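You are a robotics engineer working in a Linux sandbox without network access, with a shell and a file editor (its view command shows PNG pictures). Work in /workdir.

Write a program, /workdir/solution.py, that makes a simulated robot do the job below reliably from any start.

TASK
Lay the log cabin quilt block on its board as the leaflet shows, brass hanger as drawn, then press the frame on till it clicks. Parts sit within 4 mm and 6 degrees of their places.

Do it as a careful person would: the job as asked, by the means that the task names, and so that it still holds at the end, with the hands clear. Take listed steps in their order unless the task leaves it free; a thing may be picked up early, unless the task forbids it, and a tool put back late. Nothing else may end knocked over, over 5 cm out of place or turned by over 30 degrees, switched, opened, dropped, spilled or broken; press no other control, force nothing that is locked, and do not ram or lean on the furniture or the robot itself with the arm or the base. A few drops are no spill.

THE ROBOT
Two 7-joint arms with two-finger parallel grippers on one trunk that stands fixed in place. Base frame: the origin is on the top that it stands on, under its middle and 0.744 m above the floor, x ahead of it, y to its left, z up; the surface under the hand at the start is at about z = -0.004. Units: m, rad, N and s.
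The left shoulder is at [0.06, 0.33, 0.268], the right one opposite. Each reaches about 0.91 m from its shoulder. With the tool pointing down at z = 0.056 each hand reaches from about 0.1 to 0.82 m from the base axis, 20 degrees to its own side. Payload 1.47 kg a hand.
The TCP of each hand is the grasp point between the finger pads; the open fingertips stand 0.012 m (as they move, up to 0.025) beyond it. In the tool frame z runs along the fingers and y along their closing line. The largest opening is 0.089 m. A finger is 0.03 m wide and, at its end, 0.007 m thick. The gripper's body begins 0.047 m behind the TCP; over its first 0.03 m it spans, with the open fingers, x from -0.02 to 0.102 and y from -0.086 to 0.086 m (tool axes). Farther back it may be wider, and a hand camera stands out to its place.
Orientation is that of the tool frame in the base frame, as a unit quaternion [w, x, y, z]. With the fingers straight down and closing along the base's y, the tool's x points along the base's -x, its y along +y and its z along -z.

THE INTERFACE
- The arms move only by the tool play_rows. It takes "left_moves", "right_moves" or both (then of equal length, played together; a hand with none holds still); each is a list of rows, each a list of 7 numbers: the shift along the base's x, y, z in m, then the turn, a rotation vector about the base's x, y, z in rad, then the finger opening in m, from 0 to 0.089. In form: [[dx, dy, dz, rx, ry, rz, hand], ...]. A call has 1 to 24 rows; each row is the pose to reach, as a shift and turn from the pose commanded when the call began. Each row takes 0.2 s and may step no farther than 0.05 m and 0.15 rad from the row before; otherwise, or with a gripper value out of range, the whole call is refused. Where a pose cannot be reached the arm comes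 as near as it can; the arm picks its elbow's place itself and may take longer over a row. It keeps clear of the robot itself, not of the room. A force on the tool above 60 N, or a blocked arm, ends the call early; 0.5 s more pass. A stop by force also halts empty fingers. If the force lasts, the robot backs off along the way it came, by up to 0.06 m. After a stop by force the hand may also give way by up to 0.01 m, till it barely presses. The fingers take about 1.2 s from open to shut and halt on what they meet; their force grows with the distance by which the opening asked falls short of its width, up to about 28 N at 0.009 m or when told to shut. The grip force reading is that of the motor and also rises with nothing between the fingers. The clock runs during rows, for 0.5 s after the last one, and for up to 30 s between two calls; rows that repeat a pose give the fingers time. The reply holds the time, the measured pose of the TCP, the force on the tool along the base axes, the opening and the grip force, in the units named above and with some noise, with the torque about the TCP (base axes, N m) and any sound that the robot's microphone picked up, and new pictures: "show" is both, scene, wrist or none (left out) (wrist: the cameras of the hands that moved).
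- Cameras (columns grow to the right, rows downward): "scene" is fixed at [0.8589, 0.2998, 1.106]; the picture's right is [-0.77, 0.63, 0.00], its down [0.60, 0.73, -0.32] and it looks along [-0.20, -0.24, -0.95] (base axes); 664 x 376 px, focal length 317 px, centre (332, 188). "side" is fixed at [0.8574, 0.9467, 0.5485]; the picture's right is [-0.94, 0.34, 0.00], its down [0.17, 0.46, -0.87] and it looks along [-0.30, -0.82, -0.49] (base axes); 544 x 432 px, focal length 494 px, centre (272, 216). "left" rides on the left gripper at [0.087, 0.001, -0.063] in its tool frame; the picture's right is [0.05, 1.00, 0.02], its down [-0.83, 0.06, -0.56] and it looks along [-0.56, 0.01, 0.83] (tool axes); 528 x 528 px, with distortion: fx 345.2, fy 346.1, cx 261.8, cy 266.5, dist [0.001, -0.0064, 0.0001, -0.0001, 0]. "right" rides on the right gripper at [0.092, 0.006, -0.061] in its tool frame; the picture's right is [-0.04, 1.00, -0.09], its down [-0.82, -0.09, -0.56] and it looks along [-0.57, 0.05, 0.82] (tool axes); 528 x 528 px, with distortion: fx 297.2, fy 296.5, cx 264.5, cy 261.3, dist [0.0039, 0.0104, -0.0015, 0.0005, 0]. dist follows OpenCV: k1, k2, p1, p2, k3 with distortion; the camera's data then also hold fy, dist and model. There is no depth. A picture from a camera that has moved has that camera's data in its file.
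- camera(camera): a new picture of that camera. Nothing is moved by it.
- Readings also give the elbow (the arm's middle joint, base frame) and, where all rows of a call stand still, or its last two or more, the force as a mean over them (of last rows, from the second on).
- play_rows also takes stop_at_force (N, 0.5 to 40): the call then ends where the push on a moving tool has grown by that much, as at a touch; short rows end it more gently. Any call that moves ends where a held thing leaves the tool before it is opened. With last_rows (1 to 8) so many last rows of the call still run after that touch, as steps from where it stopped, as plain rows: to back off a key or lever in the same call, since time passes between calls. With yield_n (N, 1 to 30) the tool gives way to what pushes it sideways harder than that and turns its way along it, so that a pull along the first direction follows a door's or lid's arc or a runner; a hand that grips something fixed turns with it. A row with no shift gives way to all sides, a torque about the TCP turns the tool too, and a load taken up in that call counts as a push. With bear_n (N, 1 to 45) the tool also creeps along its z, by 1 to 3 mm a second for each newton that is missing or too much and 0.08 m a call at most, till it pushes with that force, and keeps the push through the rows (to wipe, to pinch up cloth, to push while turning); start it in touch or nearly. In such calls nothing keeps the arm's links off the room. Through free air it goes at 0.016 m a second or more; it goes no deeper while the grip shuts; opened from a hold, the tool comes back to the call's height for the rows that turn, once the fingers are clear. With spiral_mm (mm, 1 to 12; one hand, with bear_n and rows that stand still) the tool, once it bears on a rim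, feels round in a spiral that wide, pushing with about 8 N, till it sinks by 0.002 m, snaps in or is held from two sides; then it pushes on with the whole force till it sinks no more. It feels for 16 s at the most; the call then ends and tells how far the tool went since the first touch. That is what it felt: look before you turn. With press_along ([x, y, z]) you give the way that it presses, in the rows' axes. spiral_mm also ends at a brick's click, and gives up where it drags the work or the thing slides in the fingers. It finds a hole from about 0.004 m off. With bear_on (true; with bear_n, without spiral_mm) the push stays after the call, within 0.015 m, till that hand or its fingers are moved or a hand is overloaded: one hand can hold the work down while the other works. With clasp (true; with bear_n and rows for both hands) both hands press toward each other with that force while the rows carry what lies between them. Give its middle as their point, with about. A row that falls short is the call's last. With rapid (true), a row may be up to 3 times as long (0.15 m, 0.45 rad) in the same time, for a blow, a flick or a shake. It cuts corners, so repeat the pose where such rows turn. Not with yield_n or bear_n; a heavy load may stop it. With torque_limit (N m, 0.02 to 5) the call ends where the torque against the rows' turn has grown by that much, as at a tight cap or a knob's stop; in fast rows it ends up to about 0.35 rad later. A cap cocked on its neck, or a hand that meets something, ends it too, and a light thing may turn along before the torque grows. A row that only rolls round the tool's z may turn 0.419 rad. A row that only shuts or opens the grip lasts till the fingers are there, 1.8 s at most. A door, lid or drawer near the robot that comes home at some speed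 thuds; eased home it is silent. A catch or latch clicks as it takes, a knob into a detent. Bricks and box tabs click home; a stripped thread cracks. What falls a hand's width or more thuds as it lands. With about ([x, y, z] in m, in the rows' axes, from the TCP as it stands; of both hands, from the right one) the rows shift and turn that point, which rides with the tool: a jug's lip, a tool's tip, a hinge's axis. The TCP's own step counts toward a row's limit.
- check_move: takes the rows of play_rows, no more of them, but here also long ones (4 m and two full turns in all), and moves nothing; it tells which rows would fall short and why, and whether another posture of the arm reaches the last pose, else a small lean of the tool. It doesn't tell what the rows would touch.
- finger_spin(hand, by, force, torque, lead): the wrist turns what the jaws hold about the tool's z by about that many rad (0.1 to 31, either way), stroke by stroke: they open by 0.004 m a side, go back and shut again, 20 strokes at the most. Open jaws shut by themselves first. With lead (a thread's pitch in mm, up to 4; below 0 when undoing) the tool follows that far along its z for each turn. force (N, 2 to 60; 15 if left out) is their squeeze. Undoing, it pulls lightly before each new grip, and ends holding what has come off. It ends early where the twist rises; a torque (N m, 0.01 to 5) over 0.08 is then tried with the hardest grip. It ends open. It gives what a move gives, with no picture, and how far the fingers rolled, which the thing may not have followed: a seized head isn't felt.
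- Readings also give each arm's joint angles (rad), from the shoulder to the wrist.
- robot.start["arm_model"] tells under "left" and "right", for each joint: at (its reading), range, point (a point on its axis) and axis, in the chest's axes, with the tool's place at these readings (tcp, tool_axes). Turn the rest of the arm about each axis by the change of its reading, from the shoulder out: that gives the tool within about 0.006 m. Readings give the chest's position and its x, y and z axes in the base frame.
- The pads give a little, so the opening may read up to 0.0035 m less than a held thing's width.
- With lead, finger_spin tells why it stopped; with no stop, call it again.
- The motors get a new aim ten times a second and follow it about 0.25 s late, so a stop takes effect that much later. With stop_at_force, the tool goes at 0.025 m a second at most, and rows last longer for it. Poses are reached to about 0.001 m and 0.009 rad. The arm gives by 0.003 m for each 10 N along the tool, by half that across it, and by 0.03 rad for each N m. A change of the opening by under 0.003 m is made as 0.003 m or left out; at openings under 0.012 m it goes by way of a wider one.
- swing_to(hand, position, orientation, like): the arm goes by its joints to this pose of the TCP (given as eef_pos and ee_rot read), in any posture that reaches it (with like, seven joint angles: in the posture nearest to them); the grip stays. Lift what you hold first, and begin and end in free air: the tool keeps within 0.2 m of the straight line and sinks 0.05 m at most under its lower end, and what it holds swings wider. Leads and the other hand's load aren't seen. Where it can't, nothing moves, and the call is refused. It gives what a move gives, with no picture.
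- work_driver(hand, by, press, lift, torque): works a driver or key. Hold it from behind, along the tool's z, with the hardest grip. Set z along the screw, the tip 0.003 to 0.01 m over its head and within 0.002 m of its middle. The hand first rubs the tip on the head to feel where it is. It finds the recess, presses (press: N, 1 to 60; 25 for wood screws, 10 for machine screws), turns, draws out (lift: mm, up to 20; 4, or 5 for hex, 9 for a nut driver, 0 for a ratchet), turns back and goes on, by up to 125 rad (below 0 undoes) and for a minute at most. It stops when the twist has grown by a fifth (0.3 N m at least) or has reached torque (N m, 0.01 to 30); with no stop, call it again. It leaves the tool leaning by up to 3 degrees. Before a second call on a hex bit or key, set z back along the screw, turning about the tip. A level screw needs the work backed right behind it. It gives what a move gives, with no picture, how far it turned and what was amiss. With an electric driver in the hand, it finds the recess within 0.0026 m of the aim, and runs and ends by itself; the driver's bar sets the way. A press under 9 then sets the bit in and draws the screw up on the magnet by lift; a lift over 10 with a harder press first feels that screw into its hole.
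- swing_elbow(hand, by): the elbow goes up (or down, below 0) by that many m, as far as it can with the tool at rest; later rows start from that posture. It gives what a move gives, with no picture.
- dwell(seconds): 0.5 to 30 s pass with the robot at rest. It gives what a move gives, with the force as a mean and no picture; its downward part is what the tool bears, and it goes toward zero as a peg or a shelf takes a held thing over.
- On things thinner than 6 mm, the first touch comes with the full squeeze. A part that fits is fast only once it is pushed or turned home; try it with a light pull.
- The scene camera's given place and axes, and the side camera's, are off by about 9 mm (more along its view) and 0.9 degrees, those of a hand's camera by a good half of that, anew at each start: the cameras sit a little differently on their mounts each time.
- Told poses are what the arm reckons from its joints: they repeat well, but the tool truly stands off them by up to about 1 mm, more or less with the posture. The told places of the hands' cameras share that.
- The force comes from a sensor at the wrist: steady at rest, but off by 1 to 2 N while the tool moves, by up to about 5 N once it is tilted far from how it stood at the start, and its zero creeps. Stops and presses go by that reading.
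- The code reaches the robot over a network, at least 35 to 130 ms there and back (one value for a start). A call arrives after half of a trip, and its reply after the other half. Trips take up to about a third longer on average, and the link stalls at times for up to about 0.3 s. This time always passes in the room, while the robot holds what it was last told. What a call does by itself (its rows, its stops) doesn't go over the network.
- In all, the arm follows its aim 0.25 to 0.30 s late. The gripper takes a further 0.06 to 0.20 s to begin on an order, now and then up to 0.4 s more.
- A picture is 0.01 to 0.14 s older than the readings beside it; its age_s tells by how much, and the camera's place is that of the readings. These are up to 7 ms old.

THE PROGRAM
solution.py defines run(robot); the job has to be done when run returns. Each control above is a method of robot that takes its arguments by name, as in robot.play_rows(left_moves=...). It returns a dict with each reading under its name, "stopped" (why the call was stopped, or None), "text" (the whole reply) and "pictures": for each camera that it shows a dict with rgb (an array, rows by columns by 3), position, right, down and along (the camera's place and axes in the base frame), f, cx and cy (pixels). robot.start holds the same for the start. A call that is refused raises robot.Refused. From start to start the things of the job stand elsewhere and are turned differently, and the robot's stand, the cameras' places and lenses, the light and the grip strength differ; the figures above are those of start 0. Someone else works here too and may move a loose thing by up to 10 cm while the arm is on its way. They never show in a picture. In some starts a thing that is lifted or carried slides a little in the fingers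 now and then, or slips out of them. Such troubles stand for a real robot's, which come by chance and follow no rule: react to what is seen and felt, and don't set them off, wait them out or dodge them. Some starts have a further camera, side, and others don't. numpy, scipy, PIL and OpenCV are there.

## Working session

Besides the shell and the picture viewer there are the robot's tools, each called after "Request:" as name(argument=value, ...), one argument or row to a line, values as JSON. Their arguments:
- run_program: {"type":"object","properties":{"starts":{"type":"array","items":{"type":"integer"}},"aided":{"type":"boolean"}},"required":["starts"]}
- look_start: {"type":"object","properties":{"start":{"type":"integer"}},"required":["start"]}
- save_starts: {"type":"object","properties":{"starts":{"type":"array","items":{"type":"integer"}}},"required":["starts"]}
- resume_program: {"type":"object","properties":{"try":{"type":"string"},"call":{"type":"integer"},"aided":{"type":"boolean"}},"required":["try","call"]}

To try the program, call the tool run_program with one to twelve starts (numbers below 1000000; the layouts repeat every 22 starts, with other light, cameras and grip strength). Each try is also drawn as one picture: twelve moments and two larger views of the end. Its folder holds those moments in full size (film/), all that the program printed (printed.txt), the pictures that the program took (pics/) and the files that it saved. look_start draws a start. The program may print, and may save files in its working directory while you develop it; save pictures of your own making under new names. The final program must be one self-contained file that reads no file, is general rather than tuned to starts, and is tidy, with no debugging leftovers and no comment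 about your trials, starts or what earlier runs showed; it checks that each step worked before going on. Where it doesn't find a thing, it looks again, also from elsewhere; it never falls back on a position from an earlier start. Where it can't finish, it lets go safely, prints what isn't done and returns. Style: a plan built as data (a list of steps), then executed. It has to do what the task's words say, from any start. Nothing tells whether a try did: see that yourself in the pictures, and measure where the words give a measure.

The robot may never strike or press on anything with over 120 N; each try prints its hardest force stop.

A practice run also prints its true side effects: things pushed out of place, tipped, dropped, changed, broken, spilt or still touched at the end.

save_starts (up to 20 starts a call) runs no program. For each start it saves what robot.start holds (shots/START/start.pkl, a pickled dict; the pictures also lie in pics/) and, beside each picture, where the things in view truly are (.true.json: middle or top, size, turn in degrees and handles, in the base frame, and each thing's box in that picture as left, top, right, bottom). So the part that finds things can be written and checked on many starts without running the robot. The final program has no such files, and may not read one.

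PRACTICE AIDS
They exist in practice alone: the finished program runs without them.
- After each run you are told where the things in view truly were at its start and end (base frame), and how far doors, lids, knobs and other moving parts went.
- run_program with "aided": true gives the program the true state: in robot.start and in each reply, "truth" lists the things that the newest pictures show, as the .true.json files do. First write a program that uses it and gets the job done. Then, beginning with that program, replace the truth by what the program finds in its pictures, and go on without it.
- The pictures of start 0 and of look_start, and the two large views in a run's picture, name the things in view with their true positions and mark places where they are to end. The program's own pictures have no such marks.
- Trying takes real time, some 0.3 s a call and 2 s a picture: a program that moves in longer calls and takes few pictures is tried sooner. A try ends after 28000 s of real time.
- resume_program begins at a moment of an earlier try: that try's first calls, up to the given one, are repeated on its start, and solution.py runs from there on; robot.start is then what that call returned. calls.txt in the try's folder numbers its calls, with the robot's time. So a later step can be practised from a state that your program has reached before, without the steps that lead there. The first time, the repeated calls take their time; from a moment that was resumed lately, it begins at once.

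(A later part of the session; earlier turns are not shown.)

```bash
cd /workdir && ls && wc -l src/* && cat src/a_head.py src/b_view.py
```

```text
base.py
data.pkl
geo0.py
geo1.py
lf.py
mkdata.py
mont.py
o1.txt
pics
runs
shots
show.py
solution.py
sq.pkl
src
start0
t_pc.py
t_sq.py
tab.py
util.py
v
  177 src/a_head.py
  139 src/b_view.py
  107 src/c_spot.py
  188 src/d_arm.py
   30 src/dev.py
   29 src/x_collect.py
  670 total
"""Lay the log cabin quilt block on its board and press the frame on."""
from collections import namedtuple
from dataclasses import dataclass, replace
from itertools import product

import cv2
import numpy as np
from scipy.ndimage import gaussian_filter1d
from scipy.optimize import least_squares
from scipy.spatial.transform import Rotation

# Nominal sizes in m; the set's common scale is measured on the board.
CELL = 0.020
PLAY = 0.0004
THICK = 0.016
FLOOR, RIM_TOP = 0.012, 0.020
POCKET, RIM_OUT, PLATE = 0.0807, 0.0887, 0.100
WINDOW, FRAME_TOP = 0.076, 0.0224
HANGER_AT, HANGER_RADII = (0.0, 0.111, 0.003), (0.013, 0.005)
TRAY_FLOOR = 0.0037

# The leaflet's block, in cells from the board's middle: x to the right, y toward the hanger.
# "out" points from a piece to the wall or neighbour that it lies against.
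Piece = namedtuple("Piece", "colour length width x y out")
BOTTOM, LEFT, TOP, RIGHT = (0, -1), (-1, 0), (0, 1), (1, 0)
PIECES = [
    Piece("purple", 8, 1, 0.0, -3.5, BOTTOM),
    Piece("purple", 7, 1, -3.5, 0.5, LEFT),
    Piece("yellow", 7, 1, 0.5, 3.5, TOP),
    Piece("yellow", 6, 1, 3.5, 0.0, RIGHT),
    Piece("blue", 6, 1, 0.0, -2.5, BOTTOM),
    Piece("blue", 5, 1, -2.5, 0.5, LEFT),
    Piece("pink", 5, 1, 0.5, 2.5, TOP),
    Piece("pink", 4, 1, 2.5, 0.0, RIGHT),
    Piece("teal", 4, 1, 0.0, -1.5, BOTTOM),
    Piece("teal", 3, 1, -1.5, 0.5, LEFT),
    Piece("cream", 3, 1, 0.5, 1.5, TOP),
    Piece("cream", 2, 1, 1.5, 0.0, RIGHT),
    Piece("red", 2, 2, 0.0, 0.0, BOTTOM),
]

# Each fabric's mean tint (see tint()) and how far light and cameras spread it.
FABRICS = {
    "purple": ((0.30, 0.44, 4.93), (0.07, 0.09, 0.2)),
    "yellow": ((0.20, -0.78, 5.01), (0.07, 0.15, 0.2)),
    "blue": ((-0.15, 0.31, 4.70), (0.08, 0.07, 0.2)),
    "pink": ((0.37, 0.07, 5.28), (0.08, 0.07, 0.18)),
    "teal": ((-0.58, -0.05, 4.91), (0.13, 0.07, 0.2)),
    "cream": ((0.08, -0.16, 5.33), (0.06, 0.07, 0.15)),
    "red": ((0.64, -0.11, 4.72), (0.10, 0.09, 0.18)),
}

X, Y, Z = np.eye(3)


# ---------------------------------------------------------------- geometry

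def turned(rotvec):
    return Rotation.from_rotvec(rotvec).as_matrix()


def rotvec(matrix):
    return Rotation.from_matrix(matrix).as_rotvec()


def wrap(angle, period=2 * np.pi):
    return (angle + period / 2) % period - period / 2


def norm(vectors):
    return np.linalg.norm(vectors, axis=-1)


def unit(vectors):
    return vectors / np.maximum(norm(vectors), 1e-12)[..., None]


def heading(vector):
    return float(np.arctan2(vector[1], vector[0]))


Box = namedtuple("Box", "centre axes half")
# Samples along convex edges: the point, the edge's direction and its two faces' normals.
Shape = namedtuple("Shape", "point along first second radius boxes pale")


def make_shape(edges, boxes, pale=False):
    """Sample edges given as (middle, half length, first normal, second normal, rounding)."""
    rows = []
    for middle, half, first, second, radius in edges:
        along = np.cross(first, second)
        count = max(2, round(half / 0.003))
        for offset in np.linspace(0.004 - half, half - 0.004, count):
            rows.append((middle + offset * along, along, first, second, radius))
    return Shape(*map(np.array, zip(*rows)), boxes, pale)


def ring_boxes(inner, outer, low, high):
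    return [(n * (inner + outer) / 2 + Z * (low + high) / 2,
             abs(n) * (outer - inner) / 2 + abs(np.cross(n, Z)) * outer + Z * (high - low) / 2)
            for n in (X, Y, -X, -Y)]


def half_size(piece):
    return np.array([piece.length * CELL - PLAY, piece.width * CELL - PLAY, THICK]) / 2


def piece_shape(piece):
    """A piece, with the origin at its middle."""
    half = half_size(piece)
    pairs = [(up, n) for up in (Z, -Z) for n in (X, Y, -X, -Y)] + list(product((X, -X), (Y, -Y)))
    edges = [((a + b) * half, abs(np.cross(a, b)) @ half, a, b, 0.0015) for a, b in pairs]
    return make_shape(edges, [(np.zeros(3), half)])


def board_shape():
    """The board, with the origin at the middle of its underside."""
    rings = [(PLATE, FLOOR, 1, 0.0005), (RIM_OUT, RIM_TOP, 1, 0.0015), (POCKET, RIM_TOP, -1, 0.0015)]
    edges = [(n * half + Z * z, half, Z, sign * n, radius)
             for half, z, sign, radius in rings for n in (X, Y, -X, -Y)]
    plate = (Z * FLOOR / 2, np.array([PLATE, PLATE, FLOOR / 2]))
    return make_shape(edges, [plate] + ring_boxes(POCKET, RIM_OUT, FLOOR, RIM_TOP), pale=True)


def frame_shape():
    """The frame, with the origin at the middle of its underside."""
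    rings = [(PLATE, FRAME_TOP, Z, 1), (WINDOW, FRAME_TOP, Z, -1), (PLATE, 0.0, -Z, 1)]
    edges = [(n * half + Z * z, half, up, sign * n, 0.0015)
             for half, z, up, sign in rings for n in (X, Y, -X, -Y)]
    return make_shape(edges, ring_boxes(WINDOW, PLATE, 0.0, FRAME_TOP))


SHAPES = {"board": board_shape(), "frame": frame_shape(), **{p: piece_shape(p) for p in PIECES}}


@dataclass(frozen=True)
class Body:
    """Where a thing (a piece, "board" or "frame") is."""
    thing: object
    position: np.ndarray
    axes: np.ndarray
    scale: float

    @property
    def shape(self):
        return SHAPES[self.thing]

    @property
    def yaw(self):
        return heading(self.axes[:, 0])

    def world(self, points):
        return self.position + self.scale * np.asarray(points) @ self.axes.T

    def local(self, points):
        return (np.asarray(points) - self.position) @ self.axes / self.scale

    def nudged(self, change):
        """Shifted, turned (both in its own axes) and rescaled by seven numbers."""
        return Body(self.thing, self.position + self.axes @ change[:3],
                    self.axes @ turned(change[3:6]), self.scale * (1 + change[6]))

    def boxes(self, margin=0.0):
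        return [Box(self.world(c), self.axes, self.scale * h + margin) for c, h in self.shape.boxes]


def hidden(eye, points, boxes):
    """Which points lie in or behind one of the boxes, seen from the eye."""
    result = np.zeros(points.shape[:-1], bool)
    for box in boxes:
        start = (eye - box.centre) @ box.axes
        ray = (points - eye) @ box.axes + 1e-12
        a, b = (-box.half - start) / ray, (box.half - start) / ray
        enter, leave = np.minimum(a, b).max(-1), np.maximum(a, b).min(-1)
        result |= (enter < leave) & (enter < 1) & (leave > 0)
    return result


# ---------------------------------------------------------------- pictures and edge fitting

class View:
    """A picture with its camera's pose, corrected by the mount's error (turn, then shift)."""

    def __init__(self, picture, mount=np.zeros(6), screens=()):
        self.picture = picture
        self.image = picture["rgb"].astype(np.float32)
        self.screens = list(screens)
        self.remount(mount)

    def remount(self, mount):
        told = np.array([self.picture[key] for key in ("right", "down", "along")]).T
        told = turned(rotvec(told))
        self.eye = self.picture["position"] + told @ mount[3:]
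        self.axes = told @ turned(mount[:3])

    def project(self, points):
        lens = self.picture
        seen = (points - self.eye) @ self.axes
        depth = np.maximum(seen[..., 2], 0.2 * norm(seen) + 1e-6)
        x, y = seen[..., 0] / depth, seen[..., 1] / depth
        k1, k2, p1, p2, k3 = lens.get("dist", np.zeros(5))
        r2 = x * x + y * y
        gain = 1 + r2 * (k1 + np.minimum(r2, 2) * (k2 + np.minimum(r2, 2) * k3))
        u = x * gain + 2 * p1 * x * y + p2 * (r2 + 2 * x * x)
        v = y * gain + 2 * p2 * x * y + p1 * (r2 + 2 * y * y)
        return np.stack([lens["f"] * u + lens["cx"], lens.get("fy", lens["f"]) * v + lens["cy"]], -1)

    def inside(self, pixels, margin=1):
        size = np.array(self.image.shape[1::-1])
        return ((pixels >= margin) & (pixels <= size - 1 - margin)).all(-1)

    def sees(self, points, screens=(), margin=1):
        shown = self.inside(self.project(points), margin)
        return shown & ~hidden(self.eye, points, [*self.screens, *screens])

    def sample(self, pixels, image=None):
        image = self.image if image is None else image
        grid = pixels.astype(np.float32).reshape(len(pixels), -1, 2)
        values = cv2.remap(image, grid, None, cv2.INTER_LINEAR, borderMode=cv2.BORDER_REPLICATE)
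        return values.reshape(*pixels.shape[:-1], -1)


Outline = namedtuple("Outline", "point along normal crease")
Marks = namedtuple("Marks", "point normal pixel count")
PALE = np.array([0.2, 0.3, 0.5], np.float32)


def outline(view, body, screens=()):
    """The edge samples of a body that the view shows, with their normals in the picture."""
    shape = body.shape
    sight = body.local(view.eye) - shape.point
    a, b = (sight * shape.first).sum(1), (sight * shape.second).sum(1)
    slant = np.arctan2(b, a)
    crease = (a > 0) & (b > 0)
    round_by = np.where(crease, np.minimum(slant, 0.6), np.where(a > 0, -slant, np.pi - slant))
    point = shape.point + shape.radius[:, None] * (
        shape.first * (np.sin(round_by) - 1)[:, None] + shape.second * (np.cos(round_by) - 1)[:, None])
    keep = ((a > 0) | (b > 0)) & view.sees(body.world(point), [*screens, *body.boxes(-0.0015)], 4)
    point, along = point[keep], shape.along[keep]
    inward = -np.where((a > 0)[:, None], shape.second, shape.first)[keep]
    here, ahead, within = (view.project(body.world(point + 0.001 * step)) for step in (0, along, inward))
    normal = unit((ahead - here)[:, ::-1] * [1, -1])
    normal *= np.sign((normal * (within - here)).sum(1))[:, None]
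    return Outline(point, along, normal, crease[keep])


def search(view, body, shift, turn, grow=0.0, steps=7, screens=()):
    """The level shift, turn and scale that best lay the body's outline on the picture's edges."""
    edge = outline(view, body, screens)
    if len(edge.point) < 6:
        return body
    pick = slice(None, None, len(edge.point) // 120 + 1)
    arms, normal = body.world(edge.point[pick]) - body.position, edge.normal[pick]
    weight = np.where(edge.crease[pick] & (not body.shape.pale), 0.4, 1.0)
    blur = max(0.7, 0.5 * shift / steps * view.picture["f"] / norm(body.position - view.eye))
    image = np.log(cv2.GaussianBlur(view.image, (0, 0), blur) + 15)
    span = np.linspace(-shift, shift, 2 * steps + 1)
    shifts = np.array([(x, y, 0) for x in span for y in span])
    lever = norm(arms[:, :2]).max() * steps / shift / 1.5
    best = (-np.inf, body)
    for angle, gain in product(*(np.linspace(-r, r, 2 * int(np.ceil(r * lever)) + 1) for r in (turn, grow))):
        spin = turned(Z * angle)
        pixels = view.project(body.position + shifts[:, None] + (1 + gain) * arms @ spin.T)
        step = view.sample(pixels + blur * normal, image) - view.sample(pixels - blur * normal, image)
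        strength = np.tanh(step @ PALE / 0.08) if body.shape.pale else np.tanh(norm(step) / 0.4)
        scores = strength @ weight
        k = scores.argmax()
        if scores[k] > best[0]:
            best = scores[k], Body(body.thing, body.position + shifts[k], spin @ body.axes, body.scale * (1 + gain))
    return best[1]


def find_marks(view, body, reach, screens=()):
    """For each outline sample, the picture's edge within so many pixels of it."""
    edge = outline(view, body, screens)
    if not len(edge.point):
        return Marks(edge.point, edge.normal, edge.normal, 0)
    run = np.linspace(-0.003, 0.003, 7)[None, :, None] * edge.along[:, None]
    pixels = view.project(body.world(edge.point[:, None] + run))
    offsets = np.arange(-reach - 2, reach + 2.01, 0.25)
    profile = view.sample(pixels[:, :, None] + offsets[:, None] * edge.normal[:, None, None]).mean(1)
    slope = 4 * gaussian_filter1d(profile, 2.5, axis=1, order=1)[:, 8:-8]
    strength = slope @ PALE if body.shape.pale else norm(slope)
    k = strength.argmax(1)
    rows = np.flatnonzero((k > 0) & (k < strength.shape[1] - 1) & (strength.max(1) > 2))
    before, peak, after = (strength[rows, k[rows] + d] for d in (-1, 0, 1))
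    at = offsets[8 + k[rows]] + 0.125 * (after - before) / (2 * peak - before - after + 1e-6)
    normal = edge.normal[rows]
    return Marks(edge.point[rows], normal, pixels[rows, 3] + at[:, None] * normal, len(k))


def misses(view, body, marks):
    return ((view.project(body.world(marks.point)) - marks.pixel) * marks.normal).sum(1)


def softened(pixels):
    """Residuals whose squares grow only slowly for outliers."""
    return np.sign(pixels) * np.sqrt(np.log1p((pixels / 0.5) ** 2))


def refine(view, body, freedom, reaches=(3, 2), screens=()):
    """Fit a body to the picture's edges; freedom is the expected spread of its seven numbers.

    Returns the body and the share of its outline that lies on edges."""
    free = np.flatnonzero(freedom)
    spread = np.eye(7)[:, free] * np.asarray(freedom)[free]
    change = np.zeros(len(free))
    for reach in reaches:
        marks = find_marks(view, body.nudged(spread @ change), reach, screens)
        if len(marks.point) < 5:
            return body, 0.0
        change = least_squares(
            lambda c: np.r_[softened(misses(view, body.nudged(spread @ c), marks)), c], change).x
    body = body.nudged(spread @ change)
    return body, float((abs(misses(view, body, marks)) < 1).sum() / marks.count)
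```

```bash
cd /workdir && cat src/c_spot.py src/d_arm.py
```

```text
# ---------------------------------------------------------------- spotting things

def plan_grid(centre, half, step, yaw=0.0):
    """A level square grid of points; columns run along the yaw."""
    span = np.arange(-half, half + step / 2, step)
    axes = turned(Z * yaw)
    return centre + span[None, :, None] * axes[:, 0] + span[:, None, None] * axes[:, 1]


def spot_square(view, thing, centre, half, scale=1.0):
    """The likeliest place of the board or the frame around a point on its support, with a score."""
    step = 0.004
    light = np.log(cv2.GaussianBlur(view.image @ PALE, (0, 0), 0.7) + 15)
    away = round(0.089 * scale / step)
    best = (-np.inf, None)

    def four_sides(across_x, across_y):
        return np.array([np.roll(image, k, axis) for image, axis in ((across_x, 1), (across_y, 0))
                         for k in (away, -away)])

    for yaw in np.arange(0, np.pi / 2, np.pi / 48):
        grid = plan_grid(centre + Z * RIM_TOP, half + 0.13, step, yaw)
        pixels = view.project(grid)
        plan = view.sample(pixels, light)[..., 0]
        shown = view.inside(pixels).astype(np.float32)
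        slope_y, slope_x = (np.clip(s, -0.1, 0.1) * shown for s in np.gradient(plan))
        lines = four_sides(cv2.blur(abs(cv2.blur(slope_x, (1, 35))), (9, 1)),
                           cv2.blur(abs(cv2.blur(slope_y, (35, 1))), (1, 9)))
        shade = cv2.blur(plan, (25, 25)) - four_sides(cv2.blur(plan, (3, 35)), cv2.blur(plan, (35, 3)))
        clutter = cv2.blur(np.hypot(slope_x, slope_y), (25, 25))
        scores = 20 * (np.exp(np.log(lines + 1e-4).mean(0)) - clutter)
        if thing == "frame":
            scores += np.minimum(shade, 0.5).mean(0) + np.minimum(shade.min(0), 0.3) - 0.8
        else:
            scores -= 3 * np.maximum(abs(shade) - 0.15, 0).mean(0)
        scores[(abs(grid - centre)[..., :2].max(-1) > half) | (shown == 0)] = -np.inf
        k = np.unravel_index(scores.argmax(), scores.shape)
        if scores[k] > best[0]:
            best = float(scores[k]), Body(thing, grid[k] - Z * RIM_TOP, turned(Z * yaw), scale)
    return best


def tint(rgb):
    """Redness, blueness and brightness, on a log scale."""
    return np.log(rgb + 15) @ np.array([[1, 0, 1 / 3], [-1, -1, 1 / 3], [0, 1, 1 / 3]], np.float32)


def fabric_misfit(piece, tints):
    mean, spread = FABRICS[piece.colour]
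    return norm((tints - mean) / spread)


class Plan:
    """A view redrawn from above, at the height of the pieces' tops."""
    STEP = 0.002

    def __init__(self, view, centre, half):
        self.view = view
        fine = plan_grid(centre, half, self.STEP / 2)
        self.grid = fine[::2, ::2]
        colours = view.sample(view.project(fine))
        self.sharp, self.soft, self.broad = (tint(cv2.GaussianBlur(colours, (0, 0), blur)[::2, ::2])
                                             for blur in (1.5, 3.0, 4.5))
        self.shown = view.sees(self.grid)
        self.relief = cv2.blur(norm(self.sharp - cv2.blur(self.sharp, (15, 15))), (11, 11))

    def sample(self, layer, points):
        return self.view.sample((points - self.grid[0, 0, :2]) / self.STEP, layer)

    def spot_piece(self, piece, scale, count=3):
        """The likeliest places of a piece, best first, as (score, body)."""
        likely = self.shown & (fabric_misfit(piece, self.broad) < 4.5) & (self.relief > 0.035)
        tops = self.grid[likely][np.argsort(-self.relief[likely])[:12000]]
        tops = tops[::len(tops) // 4000 + 1]
        if not len(tops):
            return []
        long, wide, high = half_size(piece) * scale
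        cells = np.linspace(0.007 - long, long - 0.007, piece.length + 1)
        rows = np.linspace(0.007 - wide, wide - 0.007, piece.width + 1)
        sides = [[(x, s * wide, 0, s) for x in cells] for s in (1, -1)]
        sides += [[(s * long, y, s, 0) for y in rows] for s in (1, -1)]
        rim = np.concatenate(sides)
        splits = np.cumsum([len(side) for side in sides])[:-1]
        sight = self.view.eye - tops
        flank = sight[:, :2] * 2 * high / (sight[:, 2:] + 2 * high)
        yaws = np.arange(0, np.pi / piece.width, np.pi / (12 + 4 * piece.length))
        scores = []
        for yaw in yaws:
            spin = turned(Z * yaw)[:2, :2]
            border, out = tops[:, None, :2] + rim[:, :2] @ spin.T, rim[:, 2:] @ spin.T
            inner = self.sample(self.soft, border - 0.007 * out)
            outer = self.sample(self.sharp, border + 0.005 * out + flank[:, None] * (flank @ out.T > 0)[..., None])
            mean = inner.mean(1, keepdims=True)
            stands_out = norm((outer - mean) * [1, 1, 0.6])
            strays = norm((inner - mean) * [1, 1, 0.6])
            edge = (stands_out - strays) / (stands_out + strays + 0.12)
            by_side = np.array([part.mean(1) for part in np.split(edge, splits, 1)])
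            scores.append(by_side.mean(0) + 0.5 * by_side.min(0) - 0.02 * fabric_misfit(piece, mean[:, 0]) ** 2)
        best_yaw, best = yaws[np.argmax(scores, 0)], np.max(scores, 0)
        found = []
        while len(found) < count and best.max() > 0.1:
            k = best.argmax()
            found.append((float(best[k]), Body(piece, tops[k] - Z * high, turned(Z * best_yaw[k]), scale)))
            best[norm(tops - tops[k]) < 0.03] = 0
        return found


# ---------------------------------------------------------------- the arms

OPEN = 0.089
PAD_THICK, PAD_WIDE = 0.007, 0.030
WRIST_BACK, WRIST_UP = 0.076, 0.247
WRIST_RANGE = (0.15, 0.635)

Pose = namedtuple("Pose", "position axes")


class Trouble(Exception):
    """Something didn't go as planned; the step may be tried again."""


def tip_length(opening):
    """How far the fingertips stand beyond the TCP."""
    return float(np.interp(opening, [0, 0.02, 0.04, 0.06, OPEN], [0.0243, 0.025, 0.0237, 0.021, 0.0119]))


def pointing_down(position, yaw):
    return Pose(np.asarray(position, float), turned(Z * yaw) @ np.diag([1.0, -1.0, -1.0]))


def at_height(position, z):
    return np.array([position[0], position[1], z])


class Arm:
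    """One arm, with its hand camera."""

    def __init__(self, robot, side):
        self.robot, self.side = robot, side
        self.reply = robot.start
        self.model = robot.start["arm_model"][side]
        self.chest = np.array(robot.start["chest position"])
        self.shoulder = self.chest + self.model["point"][0]
        self.aim = self.pose
        self.opening = OPEN
        self.mount = np.zeros(6)
        self.clicked = False

    def read(self, name):
        return np.array(self.reply[f"{self.side}_{name}"])

    @property
    def pose(self):
        return Pose(self.read("eef_pos"), Rotation.from_quat(np.roll(self.read("ee_rot"), -1)).as_matrix())

    @property
    def gap(self):
        return float(self.read("finger_gap"))

    @property
    def yaw(self):
        return heading(self.aim.axes[:, 0])

    def bearing(self, position):
        return heading(position - self.shoulder)

    def radius(self, position):
        return float(norm((position - self.shoulder)[:2]))

    def polar(self, radius, bearing, z):
        return at_height(self.shoulder + radius * turned(Z * bearing)[:, 0], z)

    def twist(self, position, yaw):
        """The last joint's angle for a tool that points down."""
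        return wrap(yaw - self.bearing(position))

    def radii(self, z):
        """The nearest and farthest reach from the shoulder for a tool that points down."""
        rise = z + WRIST_UP - self.shoulder[2]
        return WRIST_BACK + np.sqrt(np.maximum(np.square(WRIST_RANGE) - rise ** 2, WRIST_RANGE[0] ** 2))

    def spare_reach(self, position):
        near, far = self.radii(position[2])
        return min(self.radius(position) - near, far - self.radius(position))

    def within_reach(self, position, spare=0.015):
        near, far = self.radii(position[2])
        radius = np.clip(self.radius(position), near + spare, far - spare)
        return self.polar(radius, self.bearing(position), position[2])

    def tool_pose(self, angles):
        """Forward kinematics."""
        axes, origin = np.eye(3), self.chest
        for angle, at, point, axis in zip(angles, *(self.model[k] for k in ("at", "point", "axis"))):
            spin = turned(np.multiply(axis, angle - at))
            axes, origin = axes @ spin, origin + axes @ (point - spin @ point)
        return Pose(origin + axes @ self.model["tcp"], axes @ np.transpose(self.model["tool_axes"]))

    def swing(self, goal):
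        """Go by the joints to a pose, into the posture with the elbow up."""
        def error(angles):
            tool = self.tool_pose(angles)
            return np.r_[tool.position - goal.position, rotvec(tool.axes @ goal.axes.T) / 3, angles[2] / 50]

        like = least_squares(error, [0, 0.3, 0, 1.8, 0, 1.2, 0], bounds=np.transpose(self.model["range"])).x
        self.reply = self.robot.swing_to(
            hand=self.side, position=goal.position.tolist(), like=like.tolist(),
            orientation=np.roll(Rotation.from_matrix(goal.axes).as_quat(), 1).tolist())
        self.aim = goal
        if self.reply["stopped"] or not self.arrived():
            self.aim = self.pose
            raise Trouble(f"the {self.side} arm didn't finish its swing")

    def arrived(self):
        return (norm(self.pose.position - self.aim.position) < 0.004
                and norm(rotvec(self.pose.axes @ self.aim.axes.T)) < 0.03)

    def path(self, start, goal, pace):
        """Poses from start to goal, in an arc round the shoulder and within the last joint's range."""
        def unfolded(pose):
            yaw = heading(pose.axes[:, 0])
            lean = rotvec(pointing_down(pose.position, yaw).axes.T @ pose.axes)
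            return np.r_[self.radius(pose.position), self.bearing(pose.position), pose.position[2],
                         self.bearing(pose.position) + self.twist(pose.position, yaw), lean]

        a, b = unfolded(start), unfolded(goal)
        d = b - a
        count = max(norm(d[:3] * [1, max(a[0], b[0]), 1]) / pace, (abs(d[3]) + norm(d[4:])) / 0.14, 1)
        poses = []
        for state in np.linspace(a, b, int(np.ceil(count)) + 1)[1:]:
            upright = pointing_down(self.polar(*state[:3]), state[3])
            poses.append(Pose(upright.position, upright.axes @ turned(state[4:])))
        return poses

    def move(self, *goals, opening=None, pace=0.045, rest=0, **options):
        """Go through the goals and rest for some rows. Returns whether a touch ended the move."""
        if opening is not None:
            self.opening = float(opening)
        poses = [self.aim]
        for goal in goals:
            poses += self.path(poses[-1], goal, pace)
        poses = poses[1:] + poses[-1:] * rest
        while poses:
            batch, poses = poses[:22], poses[22:]
            rows = [np.r_[p.position - self.aim.position, rotvec(p.axes @ self.aim.axes.T), self.opening].tolist()
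                    for p in batch]
            self.reply = self.robot.play_rows(**{f"{self.side}_moves": rows}, **options)
            self.clicked |= "click" in self.reply["text"]
            self.aim = batch[-1]
            stopped = self.reply["stopped"]
            if stopped and "as was asked" in stopped:
                on_line = min(batch, key=lambda p: norm(p.position - self.pose.position))
                self.aim = Pose(self.pose.position, on_line.axes)
                return True
            if "bear_n" in options:
                self.aim = Pose(self.pose.position, self.aim.axes)
            if stopped or "out of reach" in self.reply["text"] or not self.arrived():
                self.aim = self.pose
                raise Trouble(f"the {self.side} arm didn't arrive ({stopped or 'it fell short'})")
        return False

    def lift(self, z, **options):
        """Straight up to at least this height."""
        if self.aim.position[2] < z - 0.001:
            self.move(Pose(at_height(self.aim.position, z), self.aim.axes), **options)

    def feel_top(self, position, yaw, spread):
        """The height of what lies at a place, by touch with shut fingers; None if nothing is met."""
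        z = position[2] + tip_length(0)
        self.move(pointing_down(at_height(position, z + spread + 0.02), yaw), opening=0.0, rest=2)
        touched = self.move(pointing_down(at_height(position, z - spread), yaw), pace=0.004, stop_at_force=3)
        return self.pose.position[2] - tip_length(0) if touched else None

    def finger_boxes(self, margin=0.002):
        tool, boxes = self.pose, []
        for side, (thick, begin, end) in product((1, -1), [(PAD_THICK, 0, 0.07), (0.014, 0.011, 0.07),
                                                           (0.06, 0.038, 0.075)]):
            centre = [0, side * (self.gap + thick) / 2, tip_length(self.gap) - (begin + end) / 2]
            half = np.array([PAD_WIDE, thick, end - begin]) / 2 + margin
            boxes.append(Box(tool.position + tool.axes @ centre, tool.axes, half))
        return boxes

    def look(self):
        picture = self.robot.camera(camera=self.side)["pictures"][self.side]
        return View(picture, self.mount, self.finger_boxes())

    def look_at(self, point, yaw, height, slant=0.45, aside=0.0):
        """A picture of a point from a camera so high above it."""
        goal = pointing_down(point, yaw)
        place = point + goal.axes @ [slant * height - 0.09, aside, 0.062 - height]
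        self.lift(min(place[2], point[2] + 0.08), opening=OPEN)
        self.move(Pose(self.within_reach(place), goal.axes), opening=OPEN, rest=2)
        return self.look()
```

```bash
cd /workdir && cat src/x_collect.py src/dev.py geo1.py util.py t_pc.py mkdata.py
```

```text
LOOSE = np.array([0.01, 0.01, 0.01, 0.02, 0.02, 0.03, 0.0])
def run(robot):
    arms=[Arm(robot,'left'),Arm(robot,'right')]
    for a in arms:
        s=np.sign(a.shoulder[1])
        a.lift(0.38)
        a.swing(pointing_down(a.polar(0.36,s*1.35,0.38),s*1.35)); print(a.read('joint angles'))
    scene=View(robot.camera(camera='scene')['pictures']['scene']); T=robot.truth
    sc,b=spot_square(scene,'board',np.array([.3,0,0]),0.75); print(sc,b.position)
    P=[t for t in T if t['name'] in('hearth square','quilt strip')][::-1]
    F=[t for t in T if t['name']=='block frame'][0]
    for a in arms:
        s=np.sign(a.shoulder[1])
        for tw,h,aside in [(1.5,0.30,0),(2.3,0.22,0.03),(0.5,0.2,-0.03),(-0.7,0.28,0.06),(-1.5,0.22,0),(-2.3,0.28,-0.06)]:
            v=a.look_at(b.position,a.bearing(b.position)+tw,h,aside=aside)
            sc,c=spot_square(v,'board',b.position,0.1); c=search(v,c,0.012,0.05,0.1); c=search(v,c,0.003,0.01,0.01,4); c,q=refine(v,c,LOOSE)
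            print('cal',a.side,sc,c.position,c.scale,q,a.read('joint angles')); b=replace(c,position=at_height(c.position,0))
        mine=[(i,t) for i,t in enumerate(P) if np.sign(t['centre'][1]-b.position[1])==s]
        mid=np.mean([t['centre'] for i,t in mine],0)
        a.look_at(mid,0,0.36); print('survey')
        a.look_at(mid,-s*1.4 if abs(a.twist(mid,-s*1.4))<2.2 else s*1.4,0.33); print('survey')
        if s>0: a.look_at(np.array(F['centre']),0,0.25); print('frame')
        for i,t in mine:
            if i in (2,3,4,10,11,12,7,0):
                c=np.array(t['centre']); y=np.radians(t['yaw']); y=a.bearing(c)/2+wrap(y-a.bearing(c)/2,np.pi)
                try: a.look_at(c,y,0.17); print('piece',i)
                except Trouble as e: print(e)
        a.lift(0.2); a.move(pointing_down(a.polar(0.45,a.bearing(a.aim.position),0.38),a.yaw),pointing_down(a.polar(0.36,s*0.6,0.38),s*0.6))

# ---- dev harness
import pickle as _pk, time as _time, builtins as _bi
class _Rec:
    def __init__(s, robot):
        s._r=robot; s.start=robot.start; s.Refused=robot.Refused; s.log=[]; s.t=0; s.truth=robot.start.get('truth')
        s._add('start',{},robot.start)
    def _add(s,name,kw,r):
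        q=dict(r)
        if q.get('pictures'):
            q['pictures']={c:{**p,'rgb':cv2.imencode('.png',p['rgb'],[cv2.IMWRITE_PNG_COMPRESSION,1])[1]} for c,p in q['pictures'].items()}
            s.truth=r.get('truth')
        s.t=r.get('time',s.t); s.log.append((name,kw,q))
    def __getattr__(s,name):
        f=getattr(s._r,name)
        def call(**kw):
            try: r=f(**kw)
            except s.Refused as e:
                s.log.append((name,kw,{'refused':str(e)})); raise
            s._add(name,kw,r); return r
        return call
_run=run
def run(robot):
    global print
    rec=_Rec(robot); t0=_time.time()
    np.set_printoptions(precision=4,suppress=True,linewidth=200)
    print=lambda *a: _bi.print(f'[{len(rec.log)-1} {rec.t:.0f}s]',*a,file=open('dbg.txt','a'))
    try: _run(rec)
    finally:
        _pk.dump(rec.log,open('log.pkl','wb')); _bi.print('real',round(_time.time()-t0),open('dbg.txt').read()[-160:])
from util import *
exec(open('src/a_head.py').read()+open('src/b_view.py').read())
import time
L={t:(r,l) for t,s,r,l in pickle.load(open('runs/006_start0/log.pkl','rb'))}
L4={t:(r,l) for t,s,r,l in pickle.load(open('runs/004_start0/log.pkl','rb'))}
def tip(g): return np.interp(g,[0,.02,.04,.06,.089],[.0245,.025,.0237,.021,.0119])
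def fingers(l,side='left',m=0.002):
    p=np.array(l[side+'_eef_pos']); q=l[side+'_ee_rot']; R=Rotation.from_quat([*q[1:],q[0]]).as_matrix(); g=l[side+'_finger_gap']; out=[]
    for s in(1,-1):
        for th,z1,z0 in((.007,0,.07),(.014,.013,.07),(.06,.04,.09)):
            out.append(Box(p+R@np.array([0,s*(g+th)/2,tip(g)-(z0+z1)/2]),R,np.array([.016,th/2,(z0-z1)/2])+m))
    return out
V=[View(r['pictures']['left'],screens=fingers(l)) for r,l in [L['c%d'%i] for i in range(6)]+[L4[k] for k in('b0','b1','b2','b3','b4')]]
d,_=load(0); V.append(View(d['pictures']['left'],screens=fingers(d)))
b0=Body('board',np.array([.501,.002,-.0039]),turned(Z*np.radians(93)),1.058)
M=[];B=[]
for v in V:
    t=time.time(); b=search(v,b0,0.014,0.04,0.04); b=search(v,b,0.003,0.01,0.01,4); b,q=refine(v,b,[.01,.01,.01,.02,.02,.02,0])
    print(b.position.round(4),round(np.degrees(b.yaw),2),round(b.scale,3),round(q,2),round(time.time()-t,2)); M.append(find_marks(v,b,2)); B.append(b)
def res(x):
    b=b0.nudged(np.r_[x[6:9],0,0,x[9:11]]); out=[]
    for v,m in zip(V,M): v.remount(x[:6]); out.append(misses(v,b,m))
    return out,b
x=least_squares(lambda x:np.r_[softened(np.concatenate(res(x)[0])),x/0.02],np.zeros(11),x_scale=.01).x
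r,b=res(x); print(x.round(4),b.position,b.scale)
for v,a in zip(V,r):
    c,q=refine(v,b,[.01,.01,0,0,0,.02,0]); print(np.median(abs(a)).round(2),((c.position-b.position)*1e3).round(2),round(np.degrees(c.yaw-b.yaw),2),round(q,2))
rows=[]
for v in V:
    m=find_marks(v,b,3); e=misses(v,b,m); P=m.point; h=abs(P[:,:2]).max(1); n=np.zeros_like(P); k=abs(P[:,:2]).argmax(1); n[np.arange(len(P)),k]=np.sign(P[np.arange(len(P)),k])
    ring=np.where(h>.095,0,np.where(h>.085,1,2)); n[ring==2]*=-1
    s=b.local(v.eye)-P; al=np.arctan2((s*n).sum(1),s[:,2]); mm=abs(((v.project(b.world(P+.001*n))-v.project(b.world(P)))*m.normal).sum(1))
    rows+=list(zip(ring,al,e/mm))
rows=np.array(rows)
for ri in range(3):
    for lo,hi in((-1.5,-.8),(-.8,-.5),(-.5,-.2),(-.2,0),(0,.2),(.2,.5),(.5,.8),(.8,1.5)):
        m=(rows[:,0]==ri)&(rows[:,1]>lo)&(rows[:,1]<=hi)
        if m.sum()>2: print(ri,lo,hi,m.sum(),'outward mm',np.percentile(rows[m,2],[15,50,85]).round(2))
import pickle,json,glob,cv2,numpy as np
def load(s):
    d=pickle.load(open(f'/workdir/shots/{s}/start.pkl','rb'))
    T={}
    for f in glob.glob(f'/workdir/shots/{s}/pics/*.true.json'):
        for t in json.load(open(f))['things']:
            T[(t['name'],tuple(t['centre']))]=t
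    return d,list(T.values())
def proj(p,X):
    X=np.asarray(X,float); R=np.array([p['right'],p['down'],p['along']])
    c=(X-p['position'])@R.T
    z=np.maximum(c[...,2],1e-3)
    x=c[...,0]/z;y=c[...,1]/z
    if 'dist' in p:
        k1,k2,p1,p2,k3=p['dist']; r=x*x+y*y; g=1+k1*r+k2*r*r+k3*r**3
        x,y=x*g+2*p1*x*y+p2*(r+2*x*x),y*g+p1*(r+2*y*y)+2*p2*x*y
    return np.stack([p['f']*x+p['cx'],p.get('fy',p['f'])*y+p['cy']],-1)
def rect(p,o,a,b,w,h,interp=cv2.INTER_CUBIC):
    j,i=np.meshgrid(np.arange(w),np.arange(h))
    X=np.asarray(o)+j[...,None]*np.asarray(a)+i[...,None]*np.asarray(b)
    uv=proj(p,X).astype(np.float32)
    return cv2.remap(p['rgb'],uv[...,0],uv[...,1],interp)
def grid(ims,n):
    ims=list(ims)
    while len(ims)%n: ims.append(np.zeros_like(ims[0]))
    return np.vstack([np.hstack(ims[i:i+n]) for i in range(0,len(ims),n)])
def save(name,im): cv2.imwrite('/workdir/v/'+name,np.ascontiguousarray(im[:,:,::-1]) if im.ndim==3 else im)
def truth(s):
    "pieces in PIECES order, board, frame, leaflet"
    T=json.load(open(f'/workdir/shots/{s}/pics/000_scene.true.json'))['things']
    P=[t for t in T if t['name'] in('hearth square','quilt strip')]
    return P[::-1],{t['name']:t for t in load(s)[1]}
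def loadlog(d):
    L=pickle.load(open(f'/workdir/runs/{d}/log.pkl','rb'))
    for n,kw,r in L:
        for p in (r.get('pictures') or {}).values(): p['rgb']=cv2.imdecode(p['rgb'],1)
    return L
def dbg(d):
    import re
    return [(int(m[1]),m[2]) for m in (re.match(r'\[(\d+) \d+s\] (.*)',l) for l in open(f'/workdir/runs/{d}/dbg.txt')) if m]
from util import *
import time,sys
exec(''.join(open('src/'+f).read() for f in('a_head.py','b_view.py','c_spot.py')))
D=pickle.load(open('data.pkl','rb')); kinds=sys.argv[1:]
good={};bad={};n=0;t0=time.time()
for d in D:
    if d['c'] not in kinds or not d['out']: continue
    v=View(d['p'],screens=[Box(*b) for b in d['fb']]); P=np.array([o[1] for o in d['out']]); c=(P.min(0)+P.max(0))/2; c[2]=d['z']+.019
    plan=Plan(v,c,.6 if d['c']=='scene' else .3); n+=1
    for i,pos,yaw,col in d['out']:
        f=plan.spot_piece(PIECES[i],d['sc']); ok=[norm((b.position-pos)[:2])<.016 for s,b in f]; cn=PIECES[i].colour
        good.setdefault(cn,[]).append(max([s for (s,b),k in zip(f,ok) if k],default=0)); bad.setdefault(cn,[]).append(max([s for (s,b),k in zip(f,ok) if not k],default=0))
        if not ok or not ok[0]: print(d['s'],d['c'],PIECES[i][:2],pos[:2].round(2),'mis %.1f'%fabric_misfit(PIECES[i],tint(col)),[(round(s,2),*b.position[:2].round(2).tolist()) for s,b in f])
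for k in good: print(k,len(good[k]),np.percentile(good[k],[0,5,20,50]).round(2),np.percentile(bad[k],[50,80,95,100]).round(2))
print((time.time()-t0)/n)
from util import *
exec(''.join(open('src/'+f).read() for f in('a_head.py','b_view.py','c_spot.py','d_arm.py')))
class R: pass
def fingers(start,reply,side):
    r=R(); r.start=start; a=Arm(r,side); a.reply=reply; return a.finger_boxes()
items=[]
for s in range(42):
    d,_=load(s)
    for c in('scene','left','right'): items.append((s,c,d['pictures'][c],fingers(d,d,c) if c!='scene' else [],None))
for run in('008_start7','008_start5','008_start30'):
    L=loadlog(run); s=int(run.split('start')[1])
    for i,t in dbg(run):
        if t.startswith(('survey','piece')):
            c=L[i][1]['camera']; items.append((s,t.split()[0],L[i][2]['pictures'][c],fingers(L[0][2],L[i-1][2],c),int(t.split()[1]) if t[0]=='p' else None))
D=[]
for s,c,p,fb,tgt in items:
    P,O=truth(s); sc=O['block frame']['size'][0]/.2; v=View(p,screens=fb)
    B=[Body(q,np.array(t['centre']),turned(Z*np.radians(t['yaw'])),sc) for q,t in zip(PIECES,P)]
    im=cv2.GaussianBlur(v.image,(0,0),1); lg=np.log(im+10)
    out=[]
    for grp in ([b for b in B if b.position[1]>O['block frame']['centre'][1]-.22],[b for b in B if b.position[1]<=O['block frame']['centre'][1]-.22]):
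        grp=[b for b in grp if v.sees(b.world(np.array([[1,0,1],[0,0,1],[-1,0,1]])*half_size(b.thing)),margin=10).all()]
        if not grp: continue
        r=.07 if c=='scene' else .024; sp=np.arange(-r,r,.002); S=np.array([(x,y,0) for x in sp for y in sp]); tot=0
        for b in grp:
            e=outline(v,b); k=~e.crease; px=v.project(b.world(e.point[k])+S[:,None]); n=e.normal[k]
            tot=tot+np.tanh(norm(v.sample(px+n,lg)-v.sample(px-n,lg))/.5).sum(1)
        for b in grp:
            b=replace(b,position=b.position+S[tot.argmax()]); h=half_size(b.thing)
            g=np.array([(x,y,h[2]) for x in np.arange(-h[0]+.004,h[0]-.004,.002) for y in np.linspace(-.6,.6,7)*h[1]])
            col=v.sample(v.project(b.world(g)))
            out.append((PIECES.index(b.thing),b.position,b.yaw,col.mean(0)))
    D.append(dict(s=s,c=c,p=p,fb=[tuple(b) for b in fb],tgt=tgt,sc=sc,z=O['block frame']['foot_top_z'][0]-.0037,out=out))
pickle.dump(D,open('data.pkl','wb'))
img=np.full((700,1400,3),40,np.uint8)
for name in dict.fromkeys(p.colour for p in PIECES):
    C=np.array([o[3] for d in D for o in d['out'] if PIECES[o[0]].colour==name]); l=np.log(C+15); F=np.c_[l[:,0]-l[:,1],l[:,2]-l[:,1],l.mean(1)]
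    print(name,len(C),np.median(C,0).round(),np.percentile(F,[3,50,97],axis=0).T.round(2).tolist())
    for f,c in zip(F,C): cv2.circle(img,(int(350+f[0]*230),int(350-f[1]*230)),2,c.tolist(),-1)
save('a.png',img[:,:700])
```

```bash
cd /workdir && ls runs runs/008_start7 runs/008_start7/pics | head -80; cat shots/0/pics/000_scene.true.json | head -c 2500
```

```text
runs:
003_start7
004_start0
005_start0
006_start0
008_start19
008_start30
008_start5
008_start7

runs/008_start7:
calls.txt
dbg.txt
film
film.png
log.pkl
pics
printed.txt
solution.py

runs/008_start7/pics:
000_left.json
000_left.png
000_right.json
000_right.png
000_scene.json
000_scene.png
000_side.json
000_side.png
006_scene.json
006_scene.png
010_left.json
010_left.png
012_left.json
012_left.png
015_left.json
015_left.png
017_left.json
017_left.png
020_left.json
020_left.png
022_left.json
022_left.png
026_left.json
026_left.png
028_left.json
028_left.png
031_left.json
031_left.png
033_left.json
033_left.png
036_left.json
036_left.png
038_left.json
038_left.png
045_right.json
045_right.png
047_right.json
047_right.png
050_right.json
050_right.png
052_right.json
052_right.png
055_right.json
055_right.png
057_right.json
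057_right.png
060_right.json
060_right.png
062_right.json
062_right.png
065_right.json
065_right.png
067_right.json
067_right.png
069_right.json
069_right.png
072_right.json
072_right.png
076_right.json
{"time_s": 0.0, "things": [{"name": "hearth square", "centre": [0.629, -0.373, 0.009], "size": [0.042, 0.042, 0.017], "yaw": 26.0, "tilt": 0, "foot_top_z": [0.0, 0.017], "box": [259, 109, 274, 123]}, {"name": "quilt strip", "centre": [0.536, 0.537, 0.005], "size": [0.042, 0.021, 0.017], "yaw": -121.0, "tilt": 0, "foot_top_z": [-0.004, 0.013], "box": [449, 275, 460, 289]}, {"name": "quilt strip", "centre": [0.636, 0.264, 0.008], "size": [0.063, 0.021, 0.017], "yaw": 119.0, "tilt": 0, "foot_top_z": [0.0, 0.017], "box": [366, 233, 386, 245]}, {"name": "quilt strip", "centre": [0.522, -0.21, 0.009], "size": [0.063, 0.021, 0.017], "yaw": -82.0, "tilt": 0, "foot_top_z": [0.0, 0.017], "box": [306, 121, 321, 135]}, {"name": "quilt strip", "centre": [0.683, -0.257, 0.009], "size": [0.084, 0.021, 0.017], "yaw": -101.0, "tilt": 0, "foot_top_z": [0.0, 0.017], "box": [266, 134, 280, 154]}, {"name": "quilt strip", "centre": [0.457, -0.383, 0.009], "size": [0.084, 0.021, 0.017], "yaw": 87.0, "tilt": 0, "foot_top_z": [0.0, 0.017], "box": [291, 81, 307, 99]}, {"name": "quilt strip", "centre": [0.695, -0.376, 0.009], "size": [0.105, 0.021, 0.017], "yaw": -68.0, "tilt": 0, "foot_top_z": [0.0, 0.017], "box": [239, 117, 265, 133]}, {"name": "quilt strip", "centre": [0.447, -0.23, 0.009], "size": [0.105, 0.021, 0.017], "yaw": 99.0, "tilt": 0, "foot_top_z": [0.0, 0.017], "box": [313, 103, 337, 123]}, {"name": "quilt strip", "centre": [0.523, -0.334, 0.009], "size": [0.127, 0.021, 0.017], "yaw": -88.0, "tilt": 0, "foot_top_z": [0.0, 0.017], "box": [281, 95, 306, 119]}, {"name": "quilt strip", "centre":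 [0.633, 0.384, 0.008], "size": [0.127, 0.021, 0.017], "yaw": -83.0, "tilt": 0, "foot_top_z": [0.0, 0.017], "box": [385, 250, 418, 281]}, {"name": "quilt strip", "centre": [0.628, -0.253, 0.009], "size": [0.148, 0.021, 0.017], "yaw": -88.0, "tilt": 0, "foot_top_z": [0.0, 0.017], "box": [271, 122, 300, 151]}, {"name": "quilt strip", "centre": [0.587, 0.298, 0.008], "size": [0.148, 0.021, 0.017], "yaw": -97.0, "tilt": 0, "foot_top_z": [0.0, 0.017], "box": [378, 218, 409, 257]}, {"name": "quilt strip", "centre": [0.562, -0.308, 0.009], "size": [0.169, 0.021, 0.017], "yaw": -91.0, "tilt": 0, "foot_top_z": [0.0, 0.017], "box": [275, 100, 305, 134]}, {"name": "block frame", "centre": [0.444, 0.367, 0.012], "size": [0.212, 0.212, 0.024], "yaw": -94.0, "tilt": 0, "foot_top_z": [0.0, 0.024], "box": [393, 184, 481, 269]}, {"name": "backing board", "centre": [0.501, 0.002, 0.007], "size": [0.2
```

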